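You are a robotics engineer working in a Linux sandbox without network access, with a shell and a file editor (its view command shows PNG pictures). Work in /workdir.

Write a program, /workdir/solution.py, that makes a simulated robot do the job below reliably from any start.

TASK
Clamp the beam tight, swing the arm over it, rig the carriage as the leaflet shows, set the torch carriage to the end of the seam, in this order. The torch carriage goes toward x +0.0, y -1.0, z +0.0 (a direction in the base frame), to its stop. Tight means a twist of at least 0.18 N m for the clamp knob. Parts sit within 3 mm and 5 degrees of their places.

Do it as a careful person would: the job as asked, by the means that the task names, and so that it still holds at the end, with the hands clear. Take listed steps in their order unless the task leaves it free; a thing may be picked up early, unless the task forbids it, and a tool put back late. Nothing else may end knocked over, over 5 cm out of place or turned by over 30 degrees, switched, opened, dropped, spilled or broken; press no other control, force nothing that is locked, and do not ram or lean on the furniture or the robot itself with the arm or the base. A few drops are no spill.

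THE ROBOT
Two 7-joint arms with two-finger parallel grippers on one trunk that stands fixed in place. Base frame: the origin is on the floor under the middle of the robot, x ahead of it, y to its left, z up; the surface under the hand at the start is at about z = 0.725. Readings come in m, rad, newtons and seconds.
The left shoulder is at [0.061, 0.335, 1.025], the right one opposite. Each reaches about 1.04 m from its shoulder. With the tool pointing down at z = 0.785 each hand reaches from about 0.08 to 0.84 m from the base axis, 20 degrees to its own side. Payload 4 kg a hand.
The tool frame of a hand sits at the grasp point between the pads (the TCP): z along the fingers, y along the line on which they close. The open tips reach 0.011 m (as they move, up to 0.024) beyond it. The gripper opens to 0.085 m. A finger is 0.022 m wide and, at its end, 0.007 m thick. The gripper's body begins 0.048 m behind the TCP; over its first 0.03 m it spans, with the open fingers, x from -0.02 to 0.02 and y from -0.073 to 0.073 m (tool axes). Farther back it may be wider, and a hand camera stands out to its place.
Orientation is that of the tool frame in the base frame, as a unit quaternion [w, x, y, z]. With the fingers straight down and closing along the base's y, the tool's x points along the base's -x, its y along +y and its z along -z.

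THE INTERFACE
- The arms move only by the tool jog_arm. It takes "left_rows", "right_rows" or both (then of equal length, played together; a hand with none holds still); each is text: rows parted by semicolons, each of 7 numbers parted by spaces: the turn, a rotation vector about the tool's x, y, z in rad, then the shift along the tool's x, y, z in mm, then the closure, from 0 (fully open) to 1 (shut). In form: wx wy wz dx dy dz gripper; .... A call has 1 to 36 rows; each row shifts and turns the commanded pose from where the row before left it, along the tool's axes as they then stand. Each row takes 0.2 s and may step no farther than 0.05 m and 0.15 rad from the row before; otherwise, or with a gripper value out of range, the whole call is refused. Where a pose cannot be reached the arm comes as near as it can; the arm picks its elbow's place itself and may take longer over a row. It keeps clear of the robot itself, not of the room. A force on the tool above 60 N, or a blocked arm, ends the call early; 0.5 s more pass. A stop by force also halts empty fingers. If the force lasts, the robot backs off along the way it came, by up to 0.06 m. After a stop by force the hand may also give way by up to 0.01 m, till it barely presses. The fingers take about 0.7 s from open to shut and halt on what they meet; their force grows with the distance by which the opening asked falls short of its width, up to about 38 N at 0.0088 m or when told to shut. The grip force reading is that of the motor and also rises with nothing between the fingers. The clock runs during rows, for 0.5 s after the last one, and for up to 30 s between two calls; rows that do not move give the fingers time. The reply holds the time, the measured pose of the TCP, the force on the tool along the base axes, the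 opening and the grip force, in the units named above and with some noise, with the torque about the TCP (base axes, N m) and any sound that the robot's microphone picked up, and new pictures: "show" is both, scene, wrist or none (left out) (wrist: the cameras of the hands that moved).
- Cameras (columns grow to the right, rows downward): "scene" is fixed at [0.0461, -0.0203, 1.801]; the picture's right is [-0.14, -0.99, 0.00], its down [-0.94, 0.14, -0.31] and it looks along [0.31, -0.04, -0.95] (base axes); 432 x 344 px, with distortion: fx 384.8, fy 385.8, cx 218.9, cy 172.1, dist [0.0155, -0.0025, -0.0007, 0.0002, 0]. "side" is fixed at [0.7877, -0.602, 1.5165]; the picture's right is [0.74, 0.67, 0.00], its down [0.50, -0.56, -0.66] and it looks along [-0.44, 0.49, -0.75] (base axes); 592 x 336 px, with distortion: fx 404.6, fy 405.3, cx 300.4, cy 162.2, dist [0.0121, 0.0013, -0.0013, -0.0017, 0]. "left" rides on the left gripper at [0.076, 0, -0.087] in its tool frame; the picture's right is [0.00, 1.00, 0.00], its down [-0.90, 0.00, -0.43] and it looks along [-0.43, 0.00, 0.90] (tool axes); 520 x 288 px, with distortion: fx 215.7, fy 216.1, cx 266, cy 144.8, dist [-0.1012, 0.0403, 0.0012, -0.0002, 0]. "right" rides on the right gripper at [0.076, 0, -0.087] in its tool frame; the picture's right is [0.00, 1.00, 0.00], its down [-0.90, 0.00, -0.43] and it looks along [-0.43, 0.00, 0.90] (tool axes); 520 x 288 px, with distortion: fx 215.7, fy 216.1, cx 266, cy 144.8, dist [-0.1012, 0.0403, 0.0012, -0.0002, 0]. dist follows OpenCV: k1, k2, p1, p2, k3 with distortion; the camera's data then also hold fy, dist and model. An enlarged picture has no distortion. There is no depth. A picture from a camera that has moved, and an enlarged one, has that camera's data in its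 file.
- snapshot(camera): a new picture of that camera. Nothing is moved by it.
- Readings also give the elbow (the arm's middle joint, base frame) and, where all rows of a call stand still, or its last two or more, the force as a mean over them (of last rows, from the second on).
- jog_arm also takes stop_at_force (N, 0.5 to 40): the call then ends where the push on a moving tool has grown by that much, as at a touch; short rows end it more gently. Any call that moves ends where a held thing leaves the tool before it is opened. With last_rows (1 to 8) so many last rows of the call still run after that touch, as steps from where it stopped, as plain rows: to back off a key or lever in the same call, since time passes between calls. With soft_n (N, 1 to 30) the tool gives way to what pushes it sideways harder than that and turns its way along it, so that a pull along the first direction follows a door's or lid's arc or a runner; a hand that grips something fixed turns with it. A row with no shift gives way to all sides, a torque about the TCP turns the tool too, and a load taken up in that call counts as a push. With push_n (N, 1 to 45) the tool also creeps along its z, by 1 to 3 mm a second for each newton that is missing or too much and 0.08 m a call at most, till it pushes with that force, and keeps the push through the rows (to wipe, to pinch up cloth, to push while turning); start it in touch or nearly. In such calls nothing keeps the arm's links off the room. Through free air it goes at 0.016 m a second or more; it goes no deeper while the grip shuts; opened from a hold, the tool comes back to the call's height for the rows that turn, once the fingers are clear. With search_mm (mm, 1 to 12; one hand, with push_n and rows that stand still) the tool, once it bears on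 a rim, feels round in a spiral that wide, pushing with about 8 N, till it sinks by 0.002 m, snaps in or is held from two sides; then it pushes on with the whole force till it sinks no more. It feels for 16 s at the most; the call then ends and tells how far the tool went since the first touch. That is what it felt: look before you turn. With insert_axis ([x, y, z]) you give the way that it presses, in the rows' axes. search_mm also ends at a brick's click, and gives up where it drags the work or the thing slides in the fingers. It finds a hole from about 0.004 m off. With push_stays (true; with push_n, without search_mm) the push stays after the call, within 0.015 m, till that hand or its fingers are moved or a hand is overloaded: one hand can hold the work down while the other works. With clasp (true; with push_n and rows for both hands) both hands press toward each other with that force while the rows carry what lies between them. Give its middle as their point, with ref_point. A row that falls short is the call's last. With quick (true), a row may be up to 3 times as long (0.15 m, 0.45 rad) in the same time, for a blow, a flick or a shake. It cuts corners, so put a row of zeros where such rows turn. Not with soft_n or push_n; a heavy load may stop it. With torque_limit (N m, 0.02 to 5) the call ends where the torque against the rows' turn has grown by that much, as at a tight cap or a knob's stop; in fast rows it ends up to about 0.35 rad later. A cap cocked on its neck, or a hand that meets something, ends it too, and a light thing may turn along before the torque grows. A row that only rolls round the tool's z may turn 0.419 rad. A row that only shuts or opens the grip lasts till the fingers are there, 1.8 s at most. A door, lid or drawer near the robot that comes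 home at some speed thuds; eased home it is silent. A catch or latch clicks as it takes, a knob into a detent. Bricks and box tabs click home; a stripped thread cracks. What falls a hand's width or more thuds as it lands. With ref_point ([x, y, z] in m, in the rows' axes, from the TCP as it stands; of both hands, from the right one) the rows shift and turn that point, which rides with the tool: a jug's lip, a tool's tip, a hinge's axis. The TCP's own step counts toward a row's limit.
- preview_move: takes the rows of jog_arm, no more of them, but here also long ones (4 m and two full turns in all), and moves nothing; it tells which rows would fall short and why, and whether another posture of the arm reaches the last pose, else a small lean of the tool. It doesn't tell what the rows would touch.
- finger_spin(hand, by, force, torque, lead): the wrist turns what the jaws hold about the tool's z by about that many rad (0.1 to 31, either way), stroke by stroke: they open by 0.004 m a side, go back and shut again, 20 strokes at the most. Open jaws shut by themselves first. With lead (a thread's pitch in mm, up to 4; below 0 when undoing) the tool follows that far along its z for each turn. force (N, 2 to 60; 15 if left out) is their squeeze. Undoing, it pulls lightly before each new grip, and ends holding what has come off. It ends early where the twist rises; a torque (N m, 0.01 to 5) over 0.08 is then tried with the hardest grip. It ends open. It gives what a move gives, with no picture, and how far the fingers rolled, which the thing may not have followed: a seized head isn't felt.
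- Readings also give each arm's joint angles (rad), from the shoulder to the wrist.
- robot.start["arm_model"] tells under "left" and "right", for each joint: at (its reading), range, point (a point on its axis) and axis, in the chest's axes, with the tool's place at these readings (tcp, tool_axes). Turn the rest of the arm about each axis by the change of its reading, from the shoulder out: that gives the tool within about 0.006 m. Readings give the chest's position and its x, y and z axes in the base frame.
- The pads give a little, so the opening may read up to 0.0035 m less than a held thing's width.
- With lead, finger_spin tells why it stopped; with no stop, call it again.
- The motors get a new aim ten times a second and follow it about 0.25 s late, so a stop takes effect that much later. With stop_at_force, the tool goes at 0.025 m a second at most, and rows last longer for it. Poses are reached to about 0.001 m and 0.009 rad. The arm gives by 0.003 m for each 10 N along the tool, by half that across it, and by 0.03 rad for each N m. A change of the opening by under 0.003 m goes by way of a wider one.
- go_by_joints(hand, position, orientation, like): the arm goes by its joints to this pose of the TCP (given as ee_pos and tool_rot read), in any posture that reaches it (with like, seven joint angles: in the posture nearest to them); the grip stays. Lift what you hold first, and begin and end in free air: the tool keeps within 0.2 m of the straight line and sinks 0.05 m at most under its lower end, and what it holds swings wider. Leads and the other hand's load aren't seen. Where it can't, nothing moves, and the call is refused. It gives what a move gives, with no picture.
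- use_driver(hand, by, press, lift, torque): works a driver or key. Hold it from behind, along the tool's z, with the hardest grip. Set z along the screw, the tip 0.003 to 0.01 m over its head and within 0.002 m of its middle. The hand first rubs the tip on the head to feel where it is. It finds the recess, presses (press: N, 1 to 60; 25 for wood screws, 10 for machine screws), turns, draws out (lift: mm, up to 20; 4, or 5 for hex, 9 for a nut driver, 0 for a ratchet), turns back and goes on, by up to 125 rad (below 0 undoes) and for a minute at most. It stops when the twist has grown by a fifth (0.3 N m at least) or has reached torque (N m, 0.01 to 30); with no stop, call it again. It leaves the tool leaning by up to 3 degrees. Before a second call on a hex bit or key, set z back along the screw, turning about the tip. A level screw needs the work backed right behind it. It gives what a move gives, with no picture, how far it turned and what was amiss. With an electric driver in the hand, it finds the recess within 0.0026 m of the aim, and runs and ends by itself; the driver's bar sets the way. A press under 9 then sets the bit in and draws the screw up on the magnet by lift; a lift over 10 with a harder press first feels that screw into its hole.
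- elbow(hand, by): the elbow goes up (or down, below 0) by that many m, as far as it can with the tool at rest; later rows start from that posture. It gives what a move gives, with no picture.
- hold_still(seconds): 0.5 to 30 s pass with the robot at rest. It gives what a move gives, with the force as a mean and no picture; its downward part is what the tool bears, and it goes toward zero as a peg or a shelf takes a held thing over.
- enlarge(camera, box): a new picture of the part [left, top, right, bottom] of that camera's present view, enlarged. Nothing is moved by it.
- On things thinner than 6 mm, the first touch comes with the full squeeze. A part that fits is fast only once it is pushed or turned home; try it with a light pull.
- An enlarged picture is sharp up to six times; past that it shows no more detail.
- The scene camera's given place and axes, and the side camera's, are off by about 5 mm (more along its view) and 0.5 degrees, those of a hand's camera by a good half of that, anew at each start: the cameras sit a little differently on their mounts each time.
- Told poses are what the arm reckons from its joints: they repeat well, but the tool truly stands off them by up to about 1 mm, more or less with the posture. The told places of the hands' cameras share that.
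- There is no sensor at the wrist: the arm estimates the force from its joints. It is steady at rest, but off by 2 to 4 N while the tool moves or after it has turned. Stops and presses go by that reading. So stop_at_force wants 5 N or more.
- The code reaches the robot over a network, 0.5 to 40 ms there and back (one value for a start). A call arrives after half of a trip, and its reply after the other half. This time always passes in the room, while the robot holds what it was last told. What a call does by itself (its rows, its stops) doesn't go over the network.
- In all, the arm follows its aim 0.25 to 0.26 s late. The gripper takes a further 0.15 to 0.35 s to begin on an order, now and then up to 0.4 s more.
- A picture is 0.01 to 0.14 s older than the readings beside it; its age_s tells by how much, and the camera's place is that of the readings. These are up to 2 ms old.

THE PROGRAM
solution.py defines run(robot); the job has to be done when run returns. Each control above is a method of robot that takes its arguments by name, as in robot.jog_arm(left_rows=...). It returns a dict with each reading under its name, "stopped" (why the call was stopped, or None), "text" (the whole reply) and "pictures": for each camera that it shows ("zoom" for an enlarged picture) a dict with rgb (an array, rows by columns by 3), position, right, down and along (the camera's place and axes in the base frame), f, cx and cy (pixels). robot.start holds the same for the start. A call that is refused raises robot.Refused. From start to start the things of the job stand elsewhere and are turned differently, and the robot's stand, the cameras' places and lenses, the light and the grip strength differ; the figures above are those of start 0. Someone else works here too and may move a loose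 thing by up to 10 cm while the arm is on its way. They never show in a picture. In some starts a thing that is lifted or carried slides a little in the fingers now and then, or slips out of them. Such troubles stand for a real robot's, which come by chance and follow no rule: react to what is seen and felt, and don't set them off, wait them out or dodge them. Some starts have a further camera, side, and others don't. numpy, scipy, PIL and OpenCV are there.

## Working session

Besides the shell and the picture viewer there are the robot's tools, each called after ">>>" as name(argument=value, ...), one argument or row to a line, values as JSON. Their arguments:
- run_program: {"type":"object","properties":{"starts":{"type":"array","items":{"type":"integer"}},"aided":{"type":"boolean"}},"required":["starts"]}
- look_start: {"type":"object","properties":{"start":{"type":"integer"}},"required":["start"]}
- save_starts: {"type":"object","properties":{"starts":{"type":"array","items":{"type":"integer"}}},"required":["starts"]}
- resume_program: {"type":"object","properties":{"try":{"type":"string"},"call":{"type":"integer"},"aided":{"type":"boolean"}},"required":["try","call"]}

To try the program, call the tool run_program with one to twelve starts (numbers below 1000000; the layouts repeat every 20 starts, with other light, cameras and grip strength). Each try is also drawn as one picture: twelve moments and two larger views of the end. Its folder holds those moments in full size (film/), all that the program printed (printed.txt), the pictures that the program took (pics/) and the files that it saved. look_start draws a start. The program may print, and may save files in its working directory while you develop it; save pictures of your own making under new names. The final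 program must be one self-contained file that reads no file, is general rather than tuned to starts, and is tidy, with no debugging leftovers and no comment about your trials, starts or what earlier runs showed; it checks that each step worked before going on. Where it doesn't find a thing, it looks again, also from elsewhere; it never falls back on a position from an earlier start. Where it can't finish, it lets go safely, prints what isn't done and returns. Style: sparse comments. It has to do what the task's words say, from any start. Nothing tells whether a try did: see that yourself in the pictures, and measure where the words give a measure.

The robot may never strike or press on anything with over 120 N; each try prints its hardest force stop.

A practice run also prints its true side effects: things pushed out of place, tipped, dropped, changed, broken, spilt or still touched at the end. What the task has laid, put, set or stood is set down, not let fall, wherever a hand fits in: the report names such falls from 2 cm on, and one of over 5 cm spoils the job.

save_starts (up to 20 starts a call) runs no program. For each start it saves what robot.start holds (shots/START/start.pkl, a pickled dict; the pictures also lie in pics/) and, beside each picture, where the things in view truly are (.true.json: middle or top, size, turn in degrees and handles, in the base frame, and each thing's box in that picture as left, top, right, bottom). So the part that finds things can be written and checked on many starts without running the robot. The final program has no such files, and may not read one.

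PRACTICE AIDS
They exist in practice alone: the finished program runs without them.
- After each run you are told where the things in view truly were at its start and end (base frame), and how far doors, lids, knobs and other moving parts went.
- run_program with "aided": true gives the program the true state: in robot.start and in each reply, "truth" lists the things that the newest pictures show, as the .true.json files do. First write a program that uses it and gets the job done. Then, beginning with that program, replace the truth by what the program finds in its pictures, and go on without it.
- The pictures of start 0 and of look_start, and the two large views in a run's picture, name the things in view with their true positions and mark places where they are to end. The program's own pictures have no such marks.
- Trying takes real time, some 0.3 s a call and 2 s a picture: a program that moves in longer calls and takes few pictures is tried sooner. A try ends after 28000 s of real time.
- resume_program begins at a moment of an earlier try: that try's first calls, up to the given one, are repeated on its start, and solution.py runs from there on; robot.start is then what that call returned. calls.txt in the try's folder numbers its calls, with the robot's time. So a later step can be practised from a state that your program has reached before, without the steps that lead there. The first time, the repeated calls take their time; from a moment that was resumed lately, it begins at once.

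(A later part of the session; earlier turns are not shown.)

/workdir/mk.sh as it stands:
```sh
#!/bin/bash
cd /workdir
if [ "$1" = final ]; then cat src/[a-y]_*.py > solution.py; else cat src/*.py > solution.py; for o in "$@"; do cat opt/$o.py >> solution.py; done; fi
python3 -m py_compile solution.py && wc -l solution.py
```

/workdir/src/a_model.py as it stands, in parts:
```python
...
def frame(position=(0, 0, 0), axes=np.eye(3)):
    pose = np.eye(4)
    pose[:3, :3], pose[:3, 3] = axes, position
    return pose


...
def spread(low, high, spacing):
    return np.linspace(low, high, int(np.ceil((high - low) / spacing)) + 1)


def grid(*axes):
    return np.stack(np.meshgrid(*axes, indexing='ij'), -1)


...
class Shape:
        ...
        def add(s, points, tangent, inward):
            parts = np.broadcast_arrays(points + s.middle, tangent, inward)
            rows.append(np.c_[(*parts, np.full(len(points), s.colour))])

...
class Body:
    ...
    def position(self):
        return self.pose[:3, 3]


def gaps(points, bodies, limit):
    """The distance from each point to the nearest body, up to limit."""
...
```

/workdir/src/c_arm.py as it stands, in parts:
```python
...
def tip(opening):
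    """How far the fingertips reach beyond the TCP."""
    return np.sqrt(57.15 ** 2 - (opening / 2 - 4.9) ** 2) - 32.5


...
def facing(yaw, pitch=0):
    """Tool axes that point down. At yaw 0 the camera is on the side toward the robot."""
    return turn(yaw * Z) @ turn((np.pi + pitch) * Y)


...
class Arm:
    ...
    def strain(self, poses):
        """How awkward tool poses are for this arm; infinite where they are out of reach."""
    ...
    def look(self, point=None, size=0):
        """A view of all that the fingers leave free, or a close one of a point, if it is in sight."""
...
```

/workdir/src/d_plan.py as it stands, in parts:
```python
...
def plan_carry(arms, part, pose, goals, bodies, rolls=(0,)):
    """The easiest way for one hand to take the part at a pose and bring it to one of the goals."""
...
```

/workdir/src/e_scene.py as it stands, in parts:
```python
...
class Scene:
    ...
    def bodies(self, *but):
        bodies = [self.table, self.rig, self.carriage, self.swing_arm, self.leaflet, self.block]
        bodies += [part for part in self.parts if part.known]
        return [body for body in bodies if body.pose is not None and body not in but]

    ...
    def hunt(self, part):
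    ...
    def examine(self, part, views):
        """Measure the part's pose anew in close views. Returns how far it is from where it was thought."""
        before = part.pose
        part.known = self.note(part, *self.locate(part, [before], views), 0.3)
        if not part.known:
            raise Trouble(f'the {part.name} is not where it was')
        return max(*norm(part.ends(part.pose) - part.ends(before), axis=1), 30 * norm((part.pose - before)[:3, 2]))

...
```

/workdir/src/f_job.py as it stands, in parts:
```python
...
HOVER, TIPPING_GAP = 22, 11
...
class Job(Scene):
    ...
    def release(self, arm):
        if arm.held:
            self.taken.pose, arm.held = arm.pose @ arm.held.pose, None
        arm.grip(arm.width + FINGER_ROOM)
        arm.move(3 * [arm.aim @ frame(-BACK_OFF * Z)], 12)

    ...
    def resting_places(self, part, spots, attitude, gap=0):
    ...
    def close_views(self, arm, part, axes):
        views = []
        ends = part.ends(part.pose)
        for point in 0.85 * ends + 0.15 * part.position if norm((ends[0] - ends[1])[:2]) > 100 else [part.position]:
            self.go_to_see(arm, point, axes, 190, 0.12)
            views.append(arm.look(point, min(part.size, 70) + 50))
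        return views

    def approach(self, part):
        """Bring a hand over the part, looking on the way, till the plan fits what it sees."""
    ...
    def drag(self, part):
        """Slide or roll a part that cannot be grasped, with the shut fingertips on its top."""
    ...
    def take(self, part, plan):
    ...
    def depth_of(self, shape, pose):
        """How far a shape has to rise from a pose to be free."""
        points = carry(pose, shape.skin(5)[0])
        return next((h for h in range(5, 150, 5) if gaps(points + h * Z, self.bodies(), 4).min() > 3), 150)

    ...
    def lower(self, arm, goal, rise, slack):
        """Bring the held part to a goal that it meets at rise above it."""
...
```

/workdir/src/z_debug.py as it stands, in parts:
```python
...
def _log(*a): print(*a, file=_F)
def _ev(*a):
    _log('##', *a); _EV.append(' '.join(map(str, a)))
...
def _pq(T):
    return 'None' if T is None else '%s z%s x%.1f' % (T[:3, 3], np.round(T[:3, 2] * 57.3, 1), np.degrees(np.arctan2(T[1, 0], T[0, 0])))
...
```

```bash
cd /workdir && cat t23.out
```

```text
0 L17 beam a1 [-150. -156.] d-18,-7 r10 l2 ok 66s
1 L9 strap a1 [ -48. -428.] r8 r5 ok 170s
9 L8 torch a1 [-10.  42.] d2,-29 d5,-18 r7 l11 ok 227s
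24 L7 knob a1 [ 129. -408.] r2 r12 ok 155s
37 L3 cap a2 [-21. 267.] l19 l18 ok 101s
29 L18 torch a1R [-20. -87.] d9,1 d9,1 l6 l13 ok 259s
39 L19 torch a1R [  30. -205.] d0,-13 l5 l12 ok 142s
48 L2 handle a1 [105.   2.] l3 l13 ok 66s
49 L0 torch a1R [  90. -109.] r7 r12 ok 60s
59 L15 torch a1R [ 161. -238.] r6 r13 ok 29s
67 L15 cap a1 [-96. 258.] l3 l18 ok 87s
68 L9 handle a1R [ 91. -78.] r7 r13 ok 74s
79 L2 torch a1 [  93. -108.] r5 l12 ok 53s
89 L17 torch a1 [  2. -51.] r3 l11 ok 38s
99 L19 torch a1 [  -3. -148.] d8,5 l4 l12 ok 203s
88 L10 handle a1R [12. 33.] d-3,-8 d3,-10 l4 r12 ok 341s
2 L16 strap a0 [-104.  198.] d0,30 r17 ok 159s
```

```bash
cd /workdir && sleep 240; tail -5 t23.out; kill -- -$(cat /tmp/bash_jobs.1000/935f1103fd86/pid) 2>/dev/null; cat > opt/stage.py <<'E'
_fp = Job.fit_part; _staged = set()
def _spots(s, part):
    out = []
    for sign in (-1, 1):
        cells = grid(spread(-40, 140, 20), sign * spread(300, 420, 20), [0]).reshape(-1, 3)
        out.append(cells[gaps(cells, s.bodies(part, s.table), 120).argmax()])
    return out
def _put(s, part, goals, rolls=(0,), look=True):
    pl = plan_carry(s.arms, part, part.pose, goals, s.bodies(part), rolls)
    if not pl: _ev('nostage', part.name); return False
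    s.plan = lambda p: (pl._replace(start=frame(p.position, pl.start[:3, :3])), False)
    try: s.approach(part)
    finally: del s.plan
    s.take(part, pl); s.lower(pl.arm, pl.goal, s.depth_of(part.shape, pl.goal) - 5, 3); s.release(pl.arm)
    s.examine(part, [pl.arm.look(part.position, part.size + 50)] + s.close_views(pl.arm, part, pl.arm.pose[:3, :3]))
    return True
def _stage(s, part):
    k = int(s.link.robot.start['left_ee_pos'][0] * 1e4) % 2
    lie = lambda spots: _put(s, part, s.resting_places(part, spots, np.pi / 2 * Y))
    if part is s.beam:
        if k: _put(s, part, s.resting_places(part, s.free_spots + _spots(s, part), 0.93 * X, TIPPING_GAP))
        else: s.drag(part)
    elif part in (s.straps[0], s.disc): s.drag(part)
    elif part is s.knobs[k] or part is s.spool and k: lie(_spots(s, part))
    elif part is s.cap or part in s.knobs:
        for sp in _spots(s, part)[::-1 if part.position[1] > 0 else 1]:
            down = s.resting_places(part, [sp], np.pi * Y)
            back = down and plan_carry(s.arms, part, down[0], s.resting_places(part, [sp], np.pi / 2 * Y), s.bodies(part))
            if back:
                _put(s, part, back.goal @ part.symmetries) and _put(s, part, down); break
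    elif part in (s.handle, s.torch):
        lie(_spots(s, part))
        goals = [p for p in s.resting_places(part, [np.array([8, -70 + 50 * k, 12])], np.pi / 2 * Y) if abs(p[1, 2]) > 0.99]
        if _put(s, part, goals):
            global plan_drag
            real = plan_drag
            for _ in range(3):
                way = X * (1 - 2 * k)
                pose = frame(part.position + (part.shape.high[0] + tip(0)) * Z, facing(np.pi))
                plan_drag = lambda *a: (min(s.arms, key=lambda a: a.strain(pose[None])[0]), pose, 18 * way)
                try: s.drag(part)
                finally: plan_drag = real
                s.hunt(part)
def _fit_part(s, part):
    if id(part) not in _staged:
        _staged.add(id(part))
        try: _stage(s, part)
        finally: part.known = False; _log('STAGED', part.name, _pq(part.pose))
    return _fp(s, part)
Job.fit_part = Job.tighten = _fit_part
E
./mk.sh stage
```

```text
99 L19 torch a1 [  -3. -148.] d8,5 l4 l12 ok 203s
88 L10 handle a1R [12. 33.] d-3,-8 d3,-10 l4 r12 ok 341s
2 L16 strap a0 [-104.  198.] d0,30 r17 ok 159s
40 L11 beam a1 [-150.   85.] l11 l2 ok 33s
70 L12 beam a2 [  2. -40.] r12 r10 r1 ok 57s
1753 solution.py
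```

>>> run_program(
  starts=[201,206,207,211,218,205],
  aided=true,
)

```text
start 201: the program ran to its end; ended at 2284 s after 1421 calls; force stops 0; side effects: none; picture: runs/024_start201/film.png
truly, at the start (base frame, m): short tacked beam middle [0.234, 0.053, 0.737], turned -90.0 degrees; clamp strap middle [0.463, 0.488, 0.731], turned 82.0 degrees; clamp strap middle [0.331, -0.338, 0.731], turned 85.0 degrees; brake disc middle [0.452, 0.334, 0.73], turned 68.0 degrees; mini wire spool middle [0.564, 0.32, 0.738], turned 157.0 degrees; clamp knob middle [0.264, 0.443, 0.733], turned 42.0 degrees; clamp knob middle [0.364, -0.265, 0.733], turned -26.0 degrees; machine torch middle [0.56, -0.243, 0.798], turned -76.0 degrees; push handle middle [0.576, -0.306, 0.835], turned -76.0 degrees; spool cap middle [0.233, 0.273, 0.733], turned -98.0 degrees; torch carriage middle [0.461, 0.175, 0.767], slid to 0.0 (shut 0.0, open 0.22); swing arm middle [0.461, 0.115, 0.861], turned to 0.0 degrees (shut 0.0, open 90.0); torch block middle [0.568, -0.272, 0.771], turned -76.0 degrees; seam rig leaflet middle [0.731, 0.034, 0.858], turned -94.0 degrees
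truly, at the end (base frame, m): short tacked beam middle [0.351, 0.05, 0.759], turned -90.0 degrees; clamp strap middle [0.321, 0.21, 0.778], turned 90.0 degrees; clamp strap middle [0.32, -0.11, 0.778], turned 90.0 degrees; brake disc middle [0.461, 0.0, 0.782], turned 173.0 degrees; mini wire spool middle [0.461, 0.001, 0.8], turned 145.0 degrees; clamp knob middle [0.32, 0.21, 0.8], turned -134.0 degrees; clamp knob middle [0.32, -0.11, 0.8], turned 73.0 degrees; machine torch middle [0.351, -0.06, 0.85], turned 154.0 degrees; push handle middle [0.461, -0.104, 0.795], turned -121.0 degrees; spool cap middle [0.461, 0.0, 0.821], turned -114.0 degrees; torch carriage middle [0.461, -0.045, 0.767], slid to 0.22 (shut 0.0, open 0.22)
truly, parts that move: torch carriage slides from 0 (shut) to 220 (open) mm: 0 at the start, 0 to 220 on the way, 220 at the end; swing arm turns from 0 (shut) to 90 (open) degrees: 0 at the start, 0 to 90 on the way, 90 at the end
t=2284 real=2757 cpu=638 176 TROUBLE the held thing left the tool | drag clamp strap | 325 TROUBLE the fingers did not close on the clamp strap | nostage clamp knob | by_joints | by_joints | drag brake disc | nostage spool cap | by_joints | drag push handle | drag push handle | drag push handle | drag push handle | set_down push handle | drag torch | drag torch | drag torch | drag torch | drag torch | by_joints | set_down

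start 206: the program ran to its end; ended at 2241 s after 1392 calls; force stops 0; side effects: none; picture: runs/024_start206/film.png
truly, at the start (base frame, m): short tacked beam middle [0.341, -0.016, 0.737], turned -89.0 degrees; clamp strap middle [0.425, 0.291, 0.731], turned 82.0 degrees; clamp strap middle [0.358, -0.291, 0.731], turned 26.0 degrees; brake disc middle [0.466, 0.426, 0.73], turned -80.0 degrees; mini wire spool middle [0.662, 0.349, 0.738], turned 42.0 degrees; clamp knob middle [0.405, 0.355, 0.733], turned -42.0 degrees; clamp knob middle [0.414, -0.366, 0.733], turned 152.0 degrees; machine torch middle [0.495, -0.279, 0.798], turned -82.0 degrees; push handle middle [0.504, -0.344, 0.835], turned -82.0 degrees; spool cap middle [0.59, 0.294, 0.733], turned 19.0 degrees; torch carriage middle [0.561, 0.125, 0.767], slid to 0.0 (shut 0.0, open 0.22); swing arm middle [0.561, 0.065, 0.861], turned to 0.0 degrees (shut 0.0, open 90.0); torch block middle [0.499, -0.309, 0.771], turned -82.0 degrees; seam rig leaflet middle [0.732, -0.042, 0.858], turned -90.0 degrees
truly, at the end (base frame, m): short tacked beam middle [0.451, 0.0, 0.759], turned -90.0 degrees; clamp strap middle [0.42, 0.16, 0.778], turned 90.0 degrees; clamp strap middle [0.42, -0.159, 0.778], turned 90.0 degrees; brake disc middle [0.561, -0.05, 0.782], turned -37.0 degrees; mini wire spool middle [0.561, -0.049, 0.8], turned 117.0 degrees; clamp knob middle [0.42, 0.16, 0.8], turned -91.0 degrees; clamp knob middle [0.42, -0.16, 0.8], turned -113.0 degrees; machine torch middle [0.451, -0.11, 0.85], turned 130.0 degrees; push handle middle [0.561, -0.154, 0.795], turned 162.0 degrees; spool cap middle [0.561, -0.05, 0.821], turned -38.0 degrees; torch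 carriage middle [0.561, -0.095, 0.767], slid to 0.22 (shut 0.0, open 0.22); torch block middle [0.499, -0.309, 0.771], turned -82.0 degrees
truly, parts that move: torch carriage slides from 0 (shut) to 220 (open) mm: 0 at the start, 0 to 220 on the way, 220 at the end; swing arm turns from 0 (shut) to 90 (open) degrees: 0 at the start, 0 to 90 on the way, 90 at the end
t=2241 real=2569 cpu=521 drag beam | by_joints | drag clamp strap | by_joints | by_joints | 312 TROUBLE it found no way there | 318 TROUBLE it found no way there | by_joints | by_joints | 436 TROUBLE the clamp knob does not lie still | by_joints | drag brake disc | nostage spool cap | drag push handle | by_joints | drag push handle | drag push handle | by_joints | drag push handle | by_joints | drag push handle | by_joint

start 207: the program ran to its end; ended at 2003 s after 1248 calls; force stops 0; side effects: none; picture: runs/024_start207/film.png
truly, at the start (base frame, m): short tacked beam middle [0.228, -0.03, 0.737], turned -82.0 degrees; clamp strap middle [0.456, 0.303, 0.731], turned -82.0 degrees; clamp strap middle [0.591, -0.138, 0.731], turned -135.0 degrees; brake disc middle [0.386, 0.395, 0.73], turned 66.0 degrees; mini wire spool middle [0.553, 0.269, 0.738], turned -112.0 degrees; clamp knob middle [0.345, 0.248, 0.733], turned 166.0 degrees; clamp knob middle [0.594, -0.364, 0.733], turned 159.0 degrees; machine torch middle [0.42, -0.383, 0.798], turned -113.0 degrees; push handle middle [0.394, -0.443, 0.835], turned -113.0 degrees; spool cap middle [0.508, 0.412, 0.733], turned 172.0 degrees; torch carriage middle [0.461, 0.075, 0.767], slid to 0.0 (shut 0.0, open 0.22); swing arm middle [0.461, 0.015, 0.861], turned to 0.0 degrees (shut 0.0, open 90.0); torch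 block middle [0.408, -0.41, 0.771], turned -113.0 degrees; seam rig leaflet middle [0.76, -0.005, 0.858], turned -94.0 degrees
truly, at the end (base frame, m): short tacked beam middle [0.351, -0.05, 0.759], turned -90.0 degrees; clamp strap middle [0.32, 0.11, 0.778], turned -90.0 degrees; clamp strap middle [0.32, -0.21, 0.778], turned -90.0 degrees; brake disc middle [0.461, -0.099, 0.782], turned 124.0 degrees; mini wire spool middle [0.461, -0.099, 0.8], turned 166.0 degrees; clamp knob middle [0.32, 0.11, 0.8], turned -63.0 degrees; clamp knob middle [0.32, -0.21, 0.8], turned 86.0 degrees; machine torch middle [0.351, -0.16, 0.85], turned -33.0 degrees; push handle middle [0.461, -0.204, 0.796], turned -34.0 degrees; spool cap middle [0.461, -0.1, 0.821], turned 107.0 degrees; torch carriage middle [0.461, -0.145, 0.767], slid to 0.22 (shut 0.0, open 0.22); torch block middle [0.408, -0.41, 0.771], turned -113.0 degrees
truly, parts that move: torch carriage slides from 0 (shut) to 220 (open) mm: 0 at the start, 0 to 220 on the way, 220 at the end; swing arm turns from 0 (shut) to 90 (open) degrees: 0 at the start, 0 to 90 on the way, 90 at the end
t=2003 real=2527 cpu=517 drag beam | drag clamp strap | 214 TROUBLE the held thing left the tool | 427 TROUBLE the clamp knob is not where it was | by_joints | by_joints | drag brake disc | search wire spool | slid wire spool 5 s0.81 | nostage spool cap | drag push handle | drag push handle | drag push handle | by_joints | drag push handle | by_joints | 937 TROUBLE there is no way to get at the push handle | by_joints | d

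start 211: the program ran to its end; ended at 2053 s after 1260 calls; force stops 0; side effects: none; picture: runs/024_start211/film.png
truly, at the start (base frame, m): short tacked beam middle [0.294, 0.134, 0.737], turned -91.0 degrees; clamp strap middle [0.345, 0.507, 0.731], turned -155.0 degrees; clamp strap middle [0.384, -0.272, 0.731], turned 168.0 degrees; brake disc middle [0.436, 0.325, 0.73], turned 25.0 degrees; mini wire spool middle [0.597, 0.457, 0.738], turned -95.0 degrees; clamp knob middle [0.556, 0.37, 0.733], turned 112.0 degrees; clamp knob middle [0.585, 0.051, 0.733], turned -76.0 degrees; machine torch middle [0.534, -0.279, 0.798], turned -91.0 degrees; push handle middle [0.533, -0.344, 0.835], turned -91.0 degrees; spool cap middle [0.408, 0.456, 0.733], turned 171.0 degrees; torch carriage middle [0.511, 0.175, 0.767], slid to 0.0 (shut 0.0, open 0.22); swing arm middle [0.511, 0.115, 0.861], turned to 0.0 degrees (shut 0.0, open 90.0); torch block middle [0.533, -0.309, 0.771], turned -91.0 degrees; seam rig leaflet middle [0.752, -0.037, 0.858], turned -98.0 degrees
truly, at the end (base frame, m): short tacked beam middle [0.401, 0.05, 0.759], turned -90.0 degrees; clamp strap middle [0.37, 0.21, 0.778], turned 90.0 degrees; clamp strap middle [0.37, -0.11, 0.778], turned 90.0 degrees; brake disc middle [0.511, 0.0, 0.782], turned 86.0 degrees; mini wire spool middle [0.511, 0.0, 0.8], turned -35.0 degrees; clamp knob middle [0.37, 0.21, 0.8], turned -142.0 degrees; clamp knob middle [0.37, -0.11, 0.8], turned -76.0 degrees; machine torch middle [0.401, -0.06, 0.85], turned 10.0 degrees; push handle middle [0.511, -0.104, 0.795], turned 11.0 degrees; spool cap middle [0.511, 0.0, 0.821], turned -148.0 degrees; torch carriage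 middle [0.511, -0.045, 0.767], slid to 0.22 (shut 0.0, open 0.22); torch block middle [0.533, -0.309, 0.771], turned -91.0 degrees
truly, parts that move: torch carriage slides from 0 (shut) to 220 (open) mm: 0 at the start, 0 to 220 on the way, 220 at the end; swing arm turns from 0 (shut) to 90 (open) degrees: 0 at the start, 0 to 90 on the way, 90 at the end
t=2053 real=2415 cpu=466 drag beam | drag clamp strap | by_joints | by_joints | by_joints | nostage clamp knob | drag brake disc | search brake disc | nostage spool cap | drag push handle | drag push handle | drag push handle | drag push handle | set_down push handle | drag torch | drag torch | drag torch | drag torch | set_down torch

start 218: the program ran to its end; ended at 2248 s after 1241 calls; force stops 0; side effects: none; picture: runs/024_start218/film.png
truly, at the start (base frame, m): short tacked beam middle [0.351, 0.101, 0.737], turned 94.0 degrees; clamp strap middle [0.521, 0.5, 0.731], turned 109.0 degrees; clamp strap middle [0.487, -0.179, 0.731], turned 172.0 degrees; brake disc middle [0.381, 0.527, 0.73], turned -89.0 degrees; mini wire spool middle [0.582, 0.653, 0.738], turned -116.0 degrees; clamp knob middle [0.453, 0.443, 0.733], turned -70.0 degrees; clamp knob middle [0.4, -0.139, 0.733], turned 110.0 degrees; machine torch middle [0.666, -0.11, 0.798], turned -118.0 degrees; push handle middle [0.635, -0.168, 0.835], turned -118.0 degrees; spool cap middle [0.697, 0.32, 0.733], turned 133.0 degrees; torch carriage middle [0.561, 0.275, 0.767], slid to 0.0 (shut 0.0, open 0.22); swing arm middle [0.561, 0.215, 0.861], turned to 0.0 degrees (shut 0.0, open 90.0); torch block middle [0.652, -0.137, 0.771], turned -118.0 degrees
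truly, at the end (base frame, m): short tacked beam middle [0.451, 0.151, 0.759], turned 90.0 degrees; clamp strap middle [0.42, 0.31, 0.778], turned 90.0 degrees; clamp strap middle [0.42, -0.01, 0.778], turned 90.0 degrees; brake disc middle [0.561, 0.32, 0.782], turned -59.0 degrees; mini wire spool middle [0.561, 0.32, 0.8], turned -71.0 degrees; clamp knob middle [0.42, 0.31, 0.8], turned -84.0 degrees; clamp knob middle [0.42, -0.01, 0.8], turned -172.0 degrees; machine torch middle [0.666, -0.11, 0.798], turned -118.0 degrees; push handle middle [0.507, 0.039, 0.749], turned -45.0 degrees; spool cap middle [0.561, 0.32, 0.821], turned 80.0 degrees; torch carriage middle [0.561, 0.275, 0.767], slid to 0.0002 (shut 0.0, open 0.22); swing arm middle [0.516, 0.26, 0.861], turned to 90.0 degrees (shut 0.0, open 90.0)
truly, parts that move: torch carriage slides from 0 (shut) to 220 (open) mm: 0 at the start, 0 to 0.2 on the way, 0.2 at the end; swing arm turns from 0 (shut) to 90 (open) degrees: 0 at the start, 0 to 90 on the way, 90 at the end
Stopped because the push handle does not lie still. Not done: fit the push handle; fit the torch; run the carriage to the end of the seam.
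t=2248 real=2947 cpu=891 drag beam | drag clamp strap | by_joints | by_joints | by_joints | nostage clamp knob | drag brake disc | 652 TROUBLE the spool cap has been moved | pv | pv | pv | drag push handle | drag push handle | drag push handle | drag push handle | set_down push handle | 986 TROUBLE the push handle does not lie still | 1014 TROUBLE the push handle does not lie still | 1042 TROUBLE the push handle does not

start 205: the program ran to its end; ended at 1828 s after 1190 calls; force stops 0; side effects: none; picture: runs/024_start205/film.png
truly, at the start (base frame, m): short tacked beam middle [0.396, -0.11, 0.737], turned -92.0 degrees; clamp strap middle [0.507, 0.28, 0.731], turned 155.0 degrees; clamp strap middle [0.777, -0.509, 0.731], turned -126.0 degrees; brake disc middle [0.531, 0.148, 0.73], turned 150.0 degrees; mini wire spool middle [0.786, 0.133, 0.738], turned 37.0 degrees; clamp knob middle [0.711, 0.205, 0.733], turned 100.0 degrees; clamp knob middle [0.673, -0.11, 0.733], turned -75.0 degrees; machine torch middle [0.508, -0.472, 0.798], turned -116.0 degrees; push handle middle [0.479, -0.53, 0.835], turned -116.0 degrees; spool cap middle [0.707, 0.076, 0.733], turned 73.0 degrees; torch carriage middle [0.611, -0.025, 0.767], slid to 0.0 (shut 0.0, open 0.22); swing arm middle [0.611, -0.085, 0.861], turned to 0.0 degrees (shut 0.0, open 90.0); torch block middle [0.494, -0.498, 0.771], turned -116.0 degrees
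truly, at the end (base frame, m): short tacked beam middle [0.501, -0.149, 0.759], turned -90.0 degrees; clamp strap middle [0.47, 0.01, 0.778], turned 90.0 degrees; clamp strap middle [0.471, -0.309, 0.778], turned -90.0 degrees; brake disc middle [0.611, -0.2, 0.782], turned -135.0 degrees; mini wire spool middle [0.611, -0.2, 0.8], turned -17.0 degrees; clamp knob middle [0.47, 0.01, 0.8], turned -104.0 degrees; clamp knob middle [0.47, -0.31, 0.8], turned -81.0 degrees; machine torch middle [0.501, -0.26, 0.85], turned -28.0 degrees; push handle middle [0.611, -0.304, 0.795], turned -10.0 degrees; spool cap middle [0.611, -0.2, 0.821], turned 41.0 degrees; torch carriage middle [0.611, -0.245, 0.767], slid to 0.22 (shut 0.0, open 0.22); torch block middle [0.494, -0.498, 0.771], turned -116.0 degrees; swing arm middle [0.566, -0.26, 0.861], turned to 90.0 degrees (shut 0.0, open 90.0)
truly, parts that move: torch carriage slides from 0 (shut) to 220 (open) mm: 0 at the start, 0 to 220 on the way, 220 at the end; swing arm turns from 0 (shut) to 90 (open) degrees: 0 at the start, 0 to 90 on the way, 90 at the end
t=1828 real=2230 cpu=364 by_joints | by_joints | drag beam | drag clamp strap | 277 TROUBLE it found no way there | 351 TROUBLE the clamp knob is not where it was | pv | pv | pv | pv | pv | pv | nostage clamp knob | pv | pv | by_joints | drag brake disc | set_down spool cap | drag push handle | drag push handle | drag push handle | drag push handle | set_down push handle | 1092 TROUBLE the held thing left the tool | searc
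```

```bash
cd /workdir && ls && cat mk.sh && wc -l src/*.py && ls runs | tail -30
```

```text
__pycache__
aided.py
base.py
cal.pkl
collect.py
data.py
dev.py
e1.py
e2.py
e3.py
e4.py
e5.py
e6.py
e7.py
e8.py
ed.py
geo.py
gl.sh
he.pkl
head.py
lg.sh
mk.sh
mont.py
opt
pics
runs
shots
solution.py
src
src_020
start0
sv.py
t10.py
t11.py
t12.py
t13.py
t14.py
t15.py
t16.py
t17.py
t18.py
t19.py
t2.py
t20.py
t21.py
t22.py
t23.out
t23.py
t3.py
t4.py
t5.py
t6.py
t7.py
t8.py
t9.py
tr.py
tri.py
truths.py
v1.py
v2.py
v3.py
v4.py
v5.py
#!/bin/bash
cd /workdir
if [ "$1" = final ]; then cat src/[a-y]_*.py > solution.py; else cat src/*.py > solution.py; for o in "$@"; do cat opt/$o.py >> solution.py; done; fi
python3 -m py_compile solution.py && wc -l solution.py
  282 src/a_model.py
  301 src/b_vision.py
  299 src/c_arm.py
  150 src/d_plan.py
  255 src/e_scene.py
  322 src/f_job.py
   94 src/z_debug.py
 1703 total
021_start202
021_start203
021_start204
021_start205
021_start206
021_start207
021_start208
021_start209
021_start211
021_start213
022_start204
022_start205
023_start203
023_start209
023_start210
023_start212
023_start213
023_start214
023_start215
023_start216
023_start217
023_start218
023_start219
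023_start223
024_start201
024_start205
024_start206
024_start207
024_start211
024_start218
```

```bash
cd /workdir && cat src/f_job.py
```

```text
# ---------------------------------------------------------------- the job

KNOB_TORQUE, THREAD_PITCH = 0.3, 1.25
HOVER, TIPPING_GAP = 22, 11
ATTEMPTS, AWKWARD = 12, 25


class Job(Scene):
    def __init__(self, robot):
        super().__init__(robot)
        self.taken = self.taken_from = None

    def steps(self):
        rigging = (self.disc, self.spool, self.cap, self.handle, self.torch)
        return [*((f'fit the {p.name}', self.fit_part, p) for p in (self.beam, *self.straps)),
                *(('fit and tighten the clamp knob', self.tighten, knob) for knob in self.knobs),
                ('swing the arm over the beam', self.swing_over),
                *((f'fit the {p.name}', self.fit_part, p) for p in rigging),
                ('run the carriage to the end of the seam', self.run_carriage)]

    def persist(self, step, *arguments):
        reason = 'it did not take'
        for _ in range(ATTEMPTS):
            try:
                if step(*arguments):
                    return
            except Trouble as trouble:
                reason = str(trouble)
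                self.let_go()
        raise Trouble(reason)

    def let_go(self):
        """Set down whatever a hand still holds, and draw the hands back."""
        for arm in self.arms:
            with suppress(Trouble):
                if arm.loaded:
                    self.set_down(arm, self.taken_from)
                    self.release(arm)
            with suppress(Trouble):
                if arm.loaded:
                    arm.sink(0)
            with suppress(Trouble):
                if arm.held or arm.opening < max(1, arm.width - 2):
                    self.release(arm)

    def release(self, arm):
        if arm.held:
            self.taken.pose, arm.held = arm.pose @ arm.held.pose, None
        arm.grip(arm.width + FINGER_ROOM)
        arm.move(3 * [arm.aim @ frame(-BACK_OFF * Z)], 12)

    def fit_part(self, part):
        """One try at bringing a part to its seat, or nearer to that. Returns whether it sits."""
        def done():
            return part.sits(0) and part.clicked if part.clicks else part.sits(part.slack)

        if not part.known:
            self.hunt(part)
        if not done():
            plan, to_seat = self.approach(part)
            if not plan:
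                self.drag(part)
                return False
            self.take(part, plan)
            if to_seat:
                self.insert(plan.arm, part, plan.goal)
            else:
                self.set_down(plan.arm, plan.goal)
                part.staged = True
            self.release(plan.arm)
            views = [plan.arm.look(part.position, part.size + 50)]
            self.examine(part, views + self.close_views(plan.arm, part, plan.arm.pose[:3, :3]))
            if part.mount is self.carriage:
                self.sight_carriage(plan.arm)
        part.fitted = done()
        if part.fitted:
            part.pose = raised(part.goal, 0 if part.sits(0) else part.slack)
        return part.fitted

    def plan(self, part):
        """A plan to the part's seat or else to a stopover, if there is any, and whether it leads to the seat."""
        bodies = self.bodies(part)
        direct = plan_carry(self.arms, part, part.pose, part.goal @ part.symmetries, bodies)
        if not direct or direct.cost > AWKWARD and not part.staged:
            for goals, rolls in self.stopovers(part):
                plan = plan_carry(self.arms, part, part.pose, goals, bodies, rolls)
                if plan:
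                    return plan, False
        return direct, True

    def stopovers(self, part):
        """Sets of poses, with the rolls of the grasp: those that connect with the seat, then any others."""
        spots = list(self.free_spots)
        for sign in (-1, 1):
            cells = grid(spread(-40, 140, 20), sign * spread(300, 420, 20), [0]).reshape(-1, 3)
            spots.append(cells[gaps(cells, self.bodies(part, self.table), 120).argmax()])
        attitudes = [0 * X] * (part in self.on_table) + [np.pi / 2 * Y] * part.shape.is_round
        for attitude in attitudes:
            places = (self.resting_places(part, [spot], attitude) for spot in spots)
            plans = filter(None, (plan_carry(self.arms, part, part.goal, p, self.bodies(part)) for p in places))
            yield [pose for plan in plans for pose in plan.goal @ part.symmetries], (0,)
        for attitude in attitudes:
            yield self.resting_places(part, spots, attitude), (0,)
        if not part.shape.is_round:
            tilt = 0.82 * np.arctan2(*part.shape.high[1:])
            yield self.resting_places(part, spots, tilt * X, TIPPING_GAP), (-np.pi / 2, np.pi / 2)
            yield self.resting_places(part, spots, (np.pi / 2 + tilt) * X, TIPPING_GAP), (0,)

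    def resting_places(self, part, spots, attitude, gap=0):
        points, axes, places = part.shape.skin(5)[0], turn(attitude), []
        for spot, yaw in product(spots, np.arange(24) * np.pi / 12):
            pose = frame(spot + (gap - (points @ axes[2]).min()) * Z, turn(yaw * Z) @ axes)
            new = norm(pose[:3, 3] - part.position) > 60 or angle(pose[:3, 2], part.pose[:3, 2]) > 0.4
            if new and gaps(carry(raised(pose, 10), points), self.bodies(part), 9).min() > 8:
                places += [pose, pose @ turned(np.pi * Z)]
        return places

    def close_views(self, arm, part, axes):
        views = []
        ends = part.ends(part.pose)
        for point in 0.85 * ends + 0.15 * part.position if norm((ends[0] - ends[1])[:2]) > 100 else [part.position]:
            self.go_to_see(arm, point, axes, 190, 0.12)
            views.append(arm.look(point, min(part.size, 70) + 50))
        return views

    def approach(self, part):
        """Bring a hand over the part, looking on the way, till the plan fits what it sees."""
        for first in (True, False, False):
            plan, to_seat = self.plan(part)
            if not plan:
                return None, False
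            arm, part.pose = plan.arm, plan.start
            axes = (plan.start @ plan.grasp)[:3, :3]
            arm.opening = OPEN
            if first:
                before = [(body, body.pose) for body in self.bodies()]
                self.go_to_see(arm, part.position, axes, 330)
                self.refresh([arm.look()], part.position)
                if any(body.pose is not pose for body, pose in before):
                    continue
            views = self.close_views(arm, part, axes)
            arm.opening = plan.width + FINGER_ROOM
            self.go(arm, plan.start @ plan.grasp @ frame(-BACK_OFF * Z))
            last = [arm.look(part.position, part.size + 50)]
            moved = self.examine(part, views + last)
            if last[0].sees(part.position[None], self.bodies(part))[0]:
                if colour_share(part.shape, part.pose, last, self.bodies(part)) < 0.15:
                    part.known = False
                    raise Trouble(f'the {part.name} has been moved')
            if moved < 6:
                return plan, to_seat
        raise Trouble(f'the {part.name} does not lie still')

    def drag(self, part):
        """Slide or roll a part that cannot be grasped, with the shut fingertips on its top."""
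        plan = plan_drag(self.arms, part, self.bodies(part))
        if not plan:
            part.known = False
            raise Trouble(f'there is no way to get at the {part.name}')
        arm, pose, stroke = plan
        arm.opening = 0
        self.go(arm, pose @ frame(-BACK_OFF * Z))
        part.known = False
        arm.move(2 * [raised(pose, 12)], 8)
        arm.sink(pose[2, 3] - 4)
        arm.move([raised(arm.aim, -1.5)])
        arm.feel(stroke, 15)
        arm.move(3 * [arm.aim @ frame(-BACK_OFF * Z)], 4)

    def reach_in(self, arm, pose):
        arm.move(2 * [pose @ frame((8 - BACK_OFF) * Z)], 8)
        for _ in range(3):
            if not arm.move([pose], 4, stop_at_force=8):
                return
        if norm((arm.pose - pose)[:3, 3]) > 2.5:
            arm.move([pose @ frame(-BACK_OFF * Z)], 12)
            raise Trouble('something is in the way of the fingers')
        arm.move([raised(arm.aim, 1.5)])

    def take(self, part, plan):
        arm = plan.arm
        part.known = part.clicked = False
        self.reach_in(arm, part.pose @ plan.grasp)
        arm.grip(0)
        if abs(arm.width - plan.width + 1) > 3.5:
            raise Trouble(f'the fingers did not close on the {part.name}')
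        held = inverse(arm.pose) @ part.pose
        across = Y - held[1, 2] * held[:3, 2] if part.shape.is_round else (held @ plan.grasp)[:3, 1]
        arm.held = Body(part.shape, frame(held[:3, 3] * [1, 0, 1], turn(swing(across, Y)) @ held[:3, :3]))
        self.taken, self.taken_from = part, part.pose
        lifted = raised(arm.aim, self.depth_of(part.shape, part.pose) + 6)
        back = -BACK_OFF * lifted[:3, 2] * [1, 1, 0]
        arm.move([lifted, arm.within_reach(shifted(lifted, back + norm(back) / 3 * Z))], 8)

    def depth_of(self, shape, pose):
        """How far a shape has to rise from a pose to be free."""
        points = carry(pose, shape.skin(5)[0])
        return next((h for h in range(5, 150, 5) if gaps(points + h * Z, self.bodies(), 4).min() > 3), 150)

    def check_hold(self, arm):
        """Measure how far the held part has slid in the fingers. Returns whether it was made out."""
        if not arm.loaded:
            raise Trouble(f'the {self.taken.name} has slipped out')
        hand, shape = arm.pose, arm.held.shape
        thought = hand @ arm.held.pose
        view = arm.look(carry(thought, (shape.low + shape.high) / 2), 90)
        pose, support = fit_held(shape, hand, arm.held.pose, view, self.bodies())
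        if support > FOUND and norm(self.taken.ends(pose) - self.taken.ends(thought), axis=1).max() > 2.5:
            arm.held.pose = inverse(hand) @ pose
        return support > FOUND

    def lower(self, arm, goal, rise, slack):
        """Bring the held part to a goal that it meets at rise above it."""
        self.go(arm, raised(goal, rise + HOVER) @ inverse(arm.held.pose))
        self.link.sounds.clear()
        for attempt in range(3):
            if not self.check_hold(arm) and attempt:
                break
            target = goal @ inverse(arm.held.pose)
            home = target[2, 3] + slack + 2.5
            arm.move(2 * [raised(target, rise + 9)], 4)
            arm.settle(raised(target, rise + 3.5))
            arm.sink(target[2, 3] - 6)
            if rise and arm.pose[2, 3] > home:
                arm.search()
                arm.sink(target[2, 3] - 6)
            if arm.pose[2, 3] < home and norm((arm.pose - target)[:2, 3]) < 7:
                return
            arm.move(3 * [raised(arm.aim, target[2, 3] + rise + HOVER - arm.aim[2, 3])], 6)
        raise Trouble(f'the {self.taken.name} does not go into its place')

    def set_down(self, arm, goal):
        self.lower(arm, goal, self.depth_of(arm.held.shape, goal) - 5, 3)

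    def insert(self, arm, part, goal):
        self.lower(arm, goal, part.rise, part.slack)
        for force in (20, 26, 32) if part.clicks else ():
            arm.feel(-25 * Z, force, 1.5)
            part.clicked = self.link.clicked()
            if part.clicked:
                break

    def hold(self, part, **options):
        """Bring open fingers round a fitted part."""
        plan = plan_hold(self.arms, part, self.bodies(part), **options)
        if not plan:
            raise Trouble(f'the {part.name} is out of reach')
        plan.arm.opening = plan.width + FINGER_ROOM
        self.go(plan.arm, plan.start @ plan.grasp @ frame(-BACK_OFF * Z))
        self.reach_in(plan.arm, plan.start @ plan.grasp)
        return plan.arm

    def tighten(self, knob):
        if not self.fit_part(knob):
            return False
        arm = self.hold(knob, along_axis=True)
        for _ in range(6):
            arm.settle(frame((*knob.goal[:2, 3], arm.aim[2, 3]), facing(yaw_of(arm.aim))))
            stop = arm.call('finger_spin', hand=arm.side, by=31, force=15, torque=KNOB_TORQUE, lead=THREAD_PITCH)
            if stop:
                break
        arm.move(3 * [raised(arm.aim, BACK_OFF)], 12)
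        knob.pose = knob.goal
        views = [arm.look(knob.position, 80)]
        self.examine(knob, views + self.close_views(arm, knob, facing(np.pi)))
        tight = 'rose to the torque' in stop and knob.sits(0)
        if tight:
            knob.pose = knob.goal
        return tight

    def swing_over(self):
        def grasp(swung):
            turning = frame(self.swing_arm.position, turn(-swung * Z))
            return turning @ frame((0, -70, 131 + tip(19)), facing(1.5 * np.pi))

        arm = min(self.arms, key=lambda a: a.strain(np.array([grasp(0), grasp(np.pi / 2)])).sum())
        start = self.sight_swing(arm)
        arm.opening = 36
        self.go(arm, raised(grasp(start), BACK_OFF))
        self.reach_in(arm, grasp(start))
        arm.grip(19)
        nearly = max(start, np.radians(84))
        arm.move([grasp(a) for a in spread(start, nearly, 0.07)])
        stopped = arm.move([grasp(a) for a in spread(nearly, np.radians(97), 0.018)], stop_at_force=6)
        self.release(arm)
        if abs(self.sight_swing(arm) - np.pi / 2) > 0.03 or not stopped:
            return False
        self.swing_arm.pose = frame(self.swing_arm.position, turn(-np.pi / 2 * Z))
        return True

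    def run_carriage(self):
        way = -TRAVEL * Y - self.carriage.position
        arm = self.hold(self.handle, shift=way)
        arm.grip(18)
        start = arm.aim
        for _ in range(4):
            if not arm.move([shifted(start, min(0, way[1] + 10) * Y)], 8, stop_at_force=14):
                break
        stopped = all(arm.feel(-25 * Y, 12, 2) for _ in range(2))
        self.move_carriage(self.carriage.position[1] + (arm.pose - start)[1, 3])
        self.release(arm)
        self.sight_carriage(arm)
        return stopped and self.carriage.position[1] < 4 - TRAVEL


def run(robot):
    job = Job(robot)
    steps = job.steps()
    try:
        job.explore()
        while steps:
            job.persist(*steps[0][1:])
            del steps[0]
    except Trouble as trouble:
        print(f'Stopped because {trouble}. Not done: {"; ".join(step[0] for step in steps)}.')
    for arm in job.arms:
        try:
            job.park(arm)
        except Trouble as trouble:
            print(f'The {arm.side} hand is not parked: {trouble}.')
```

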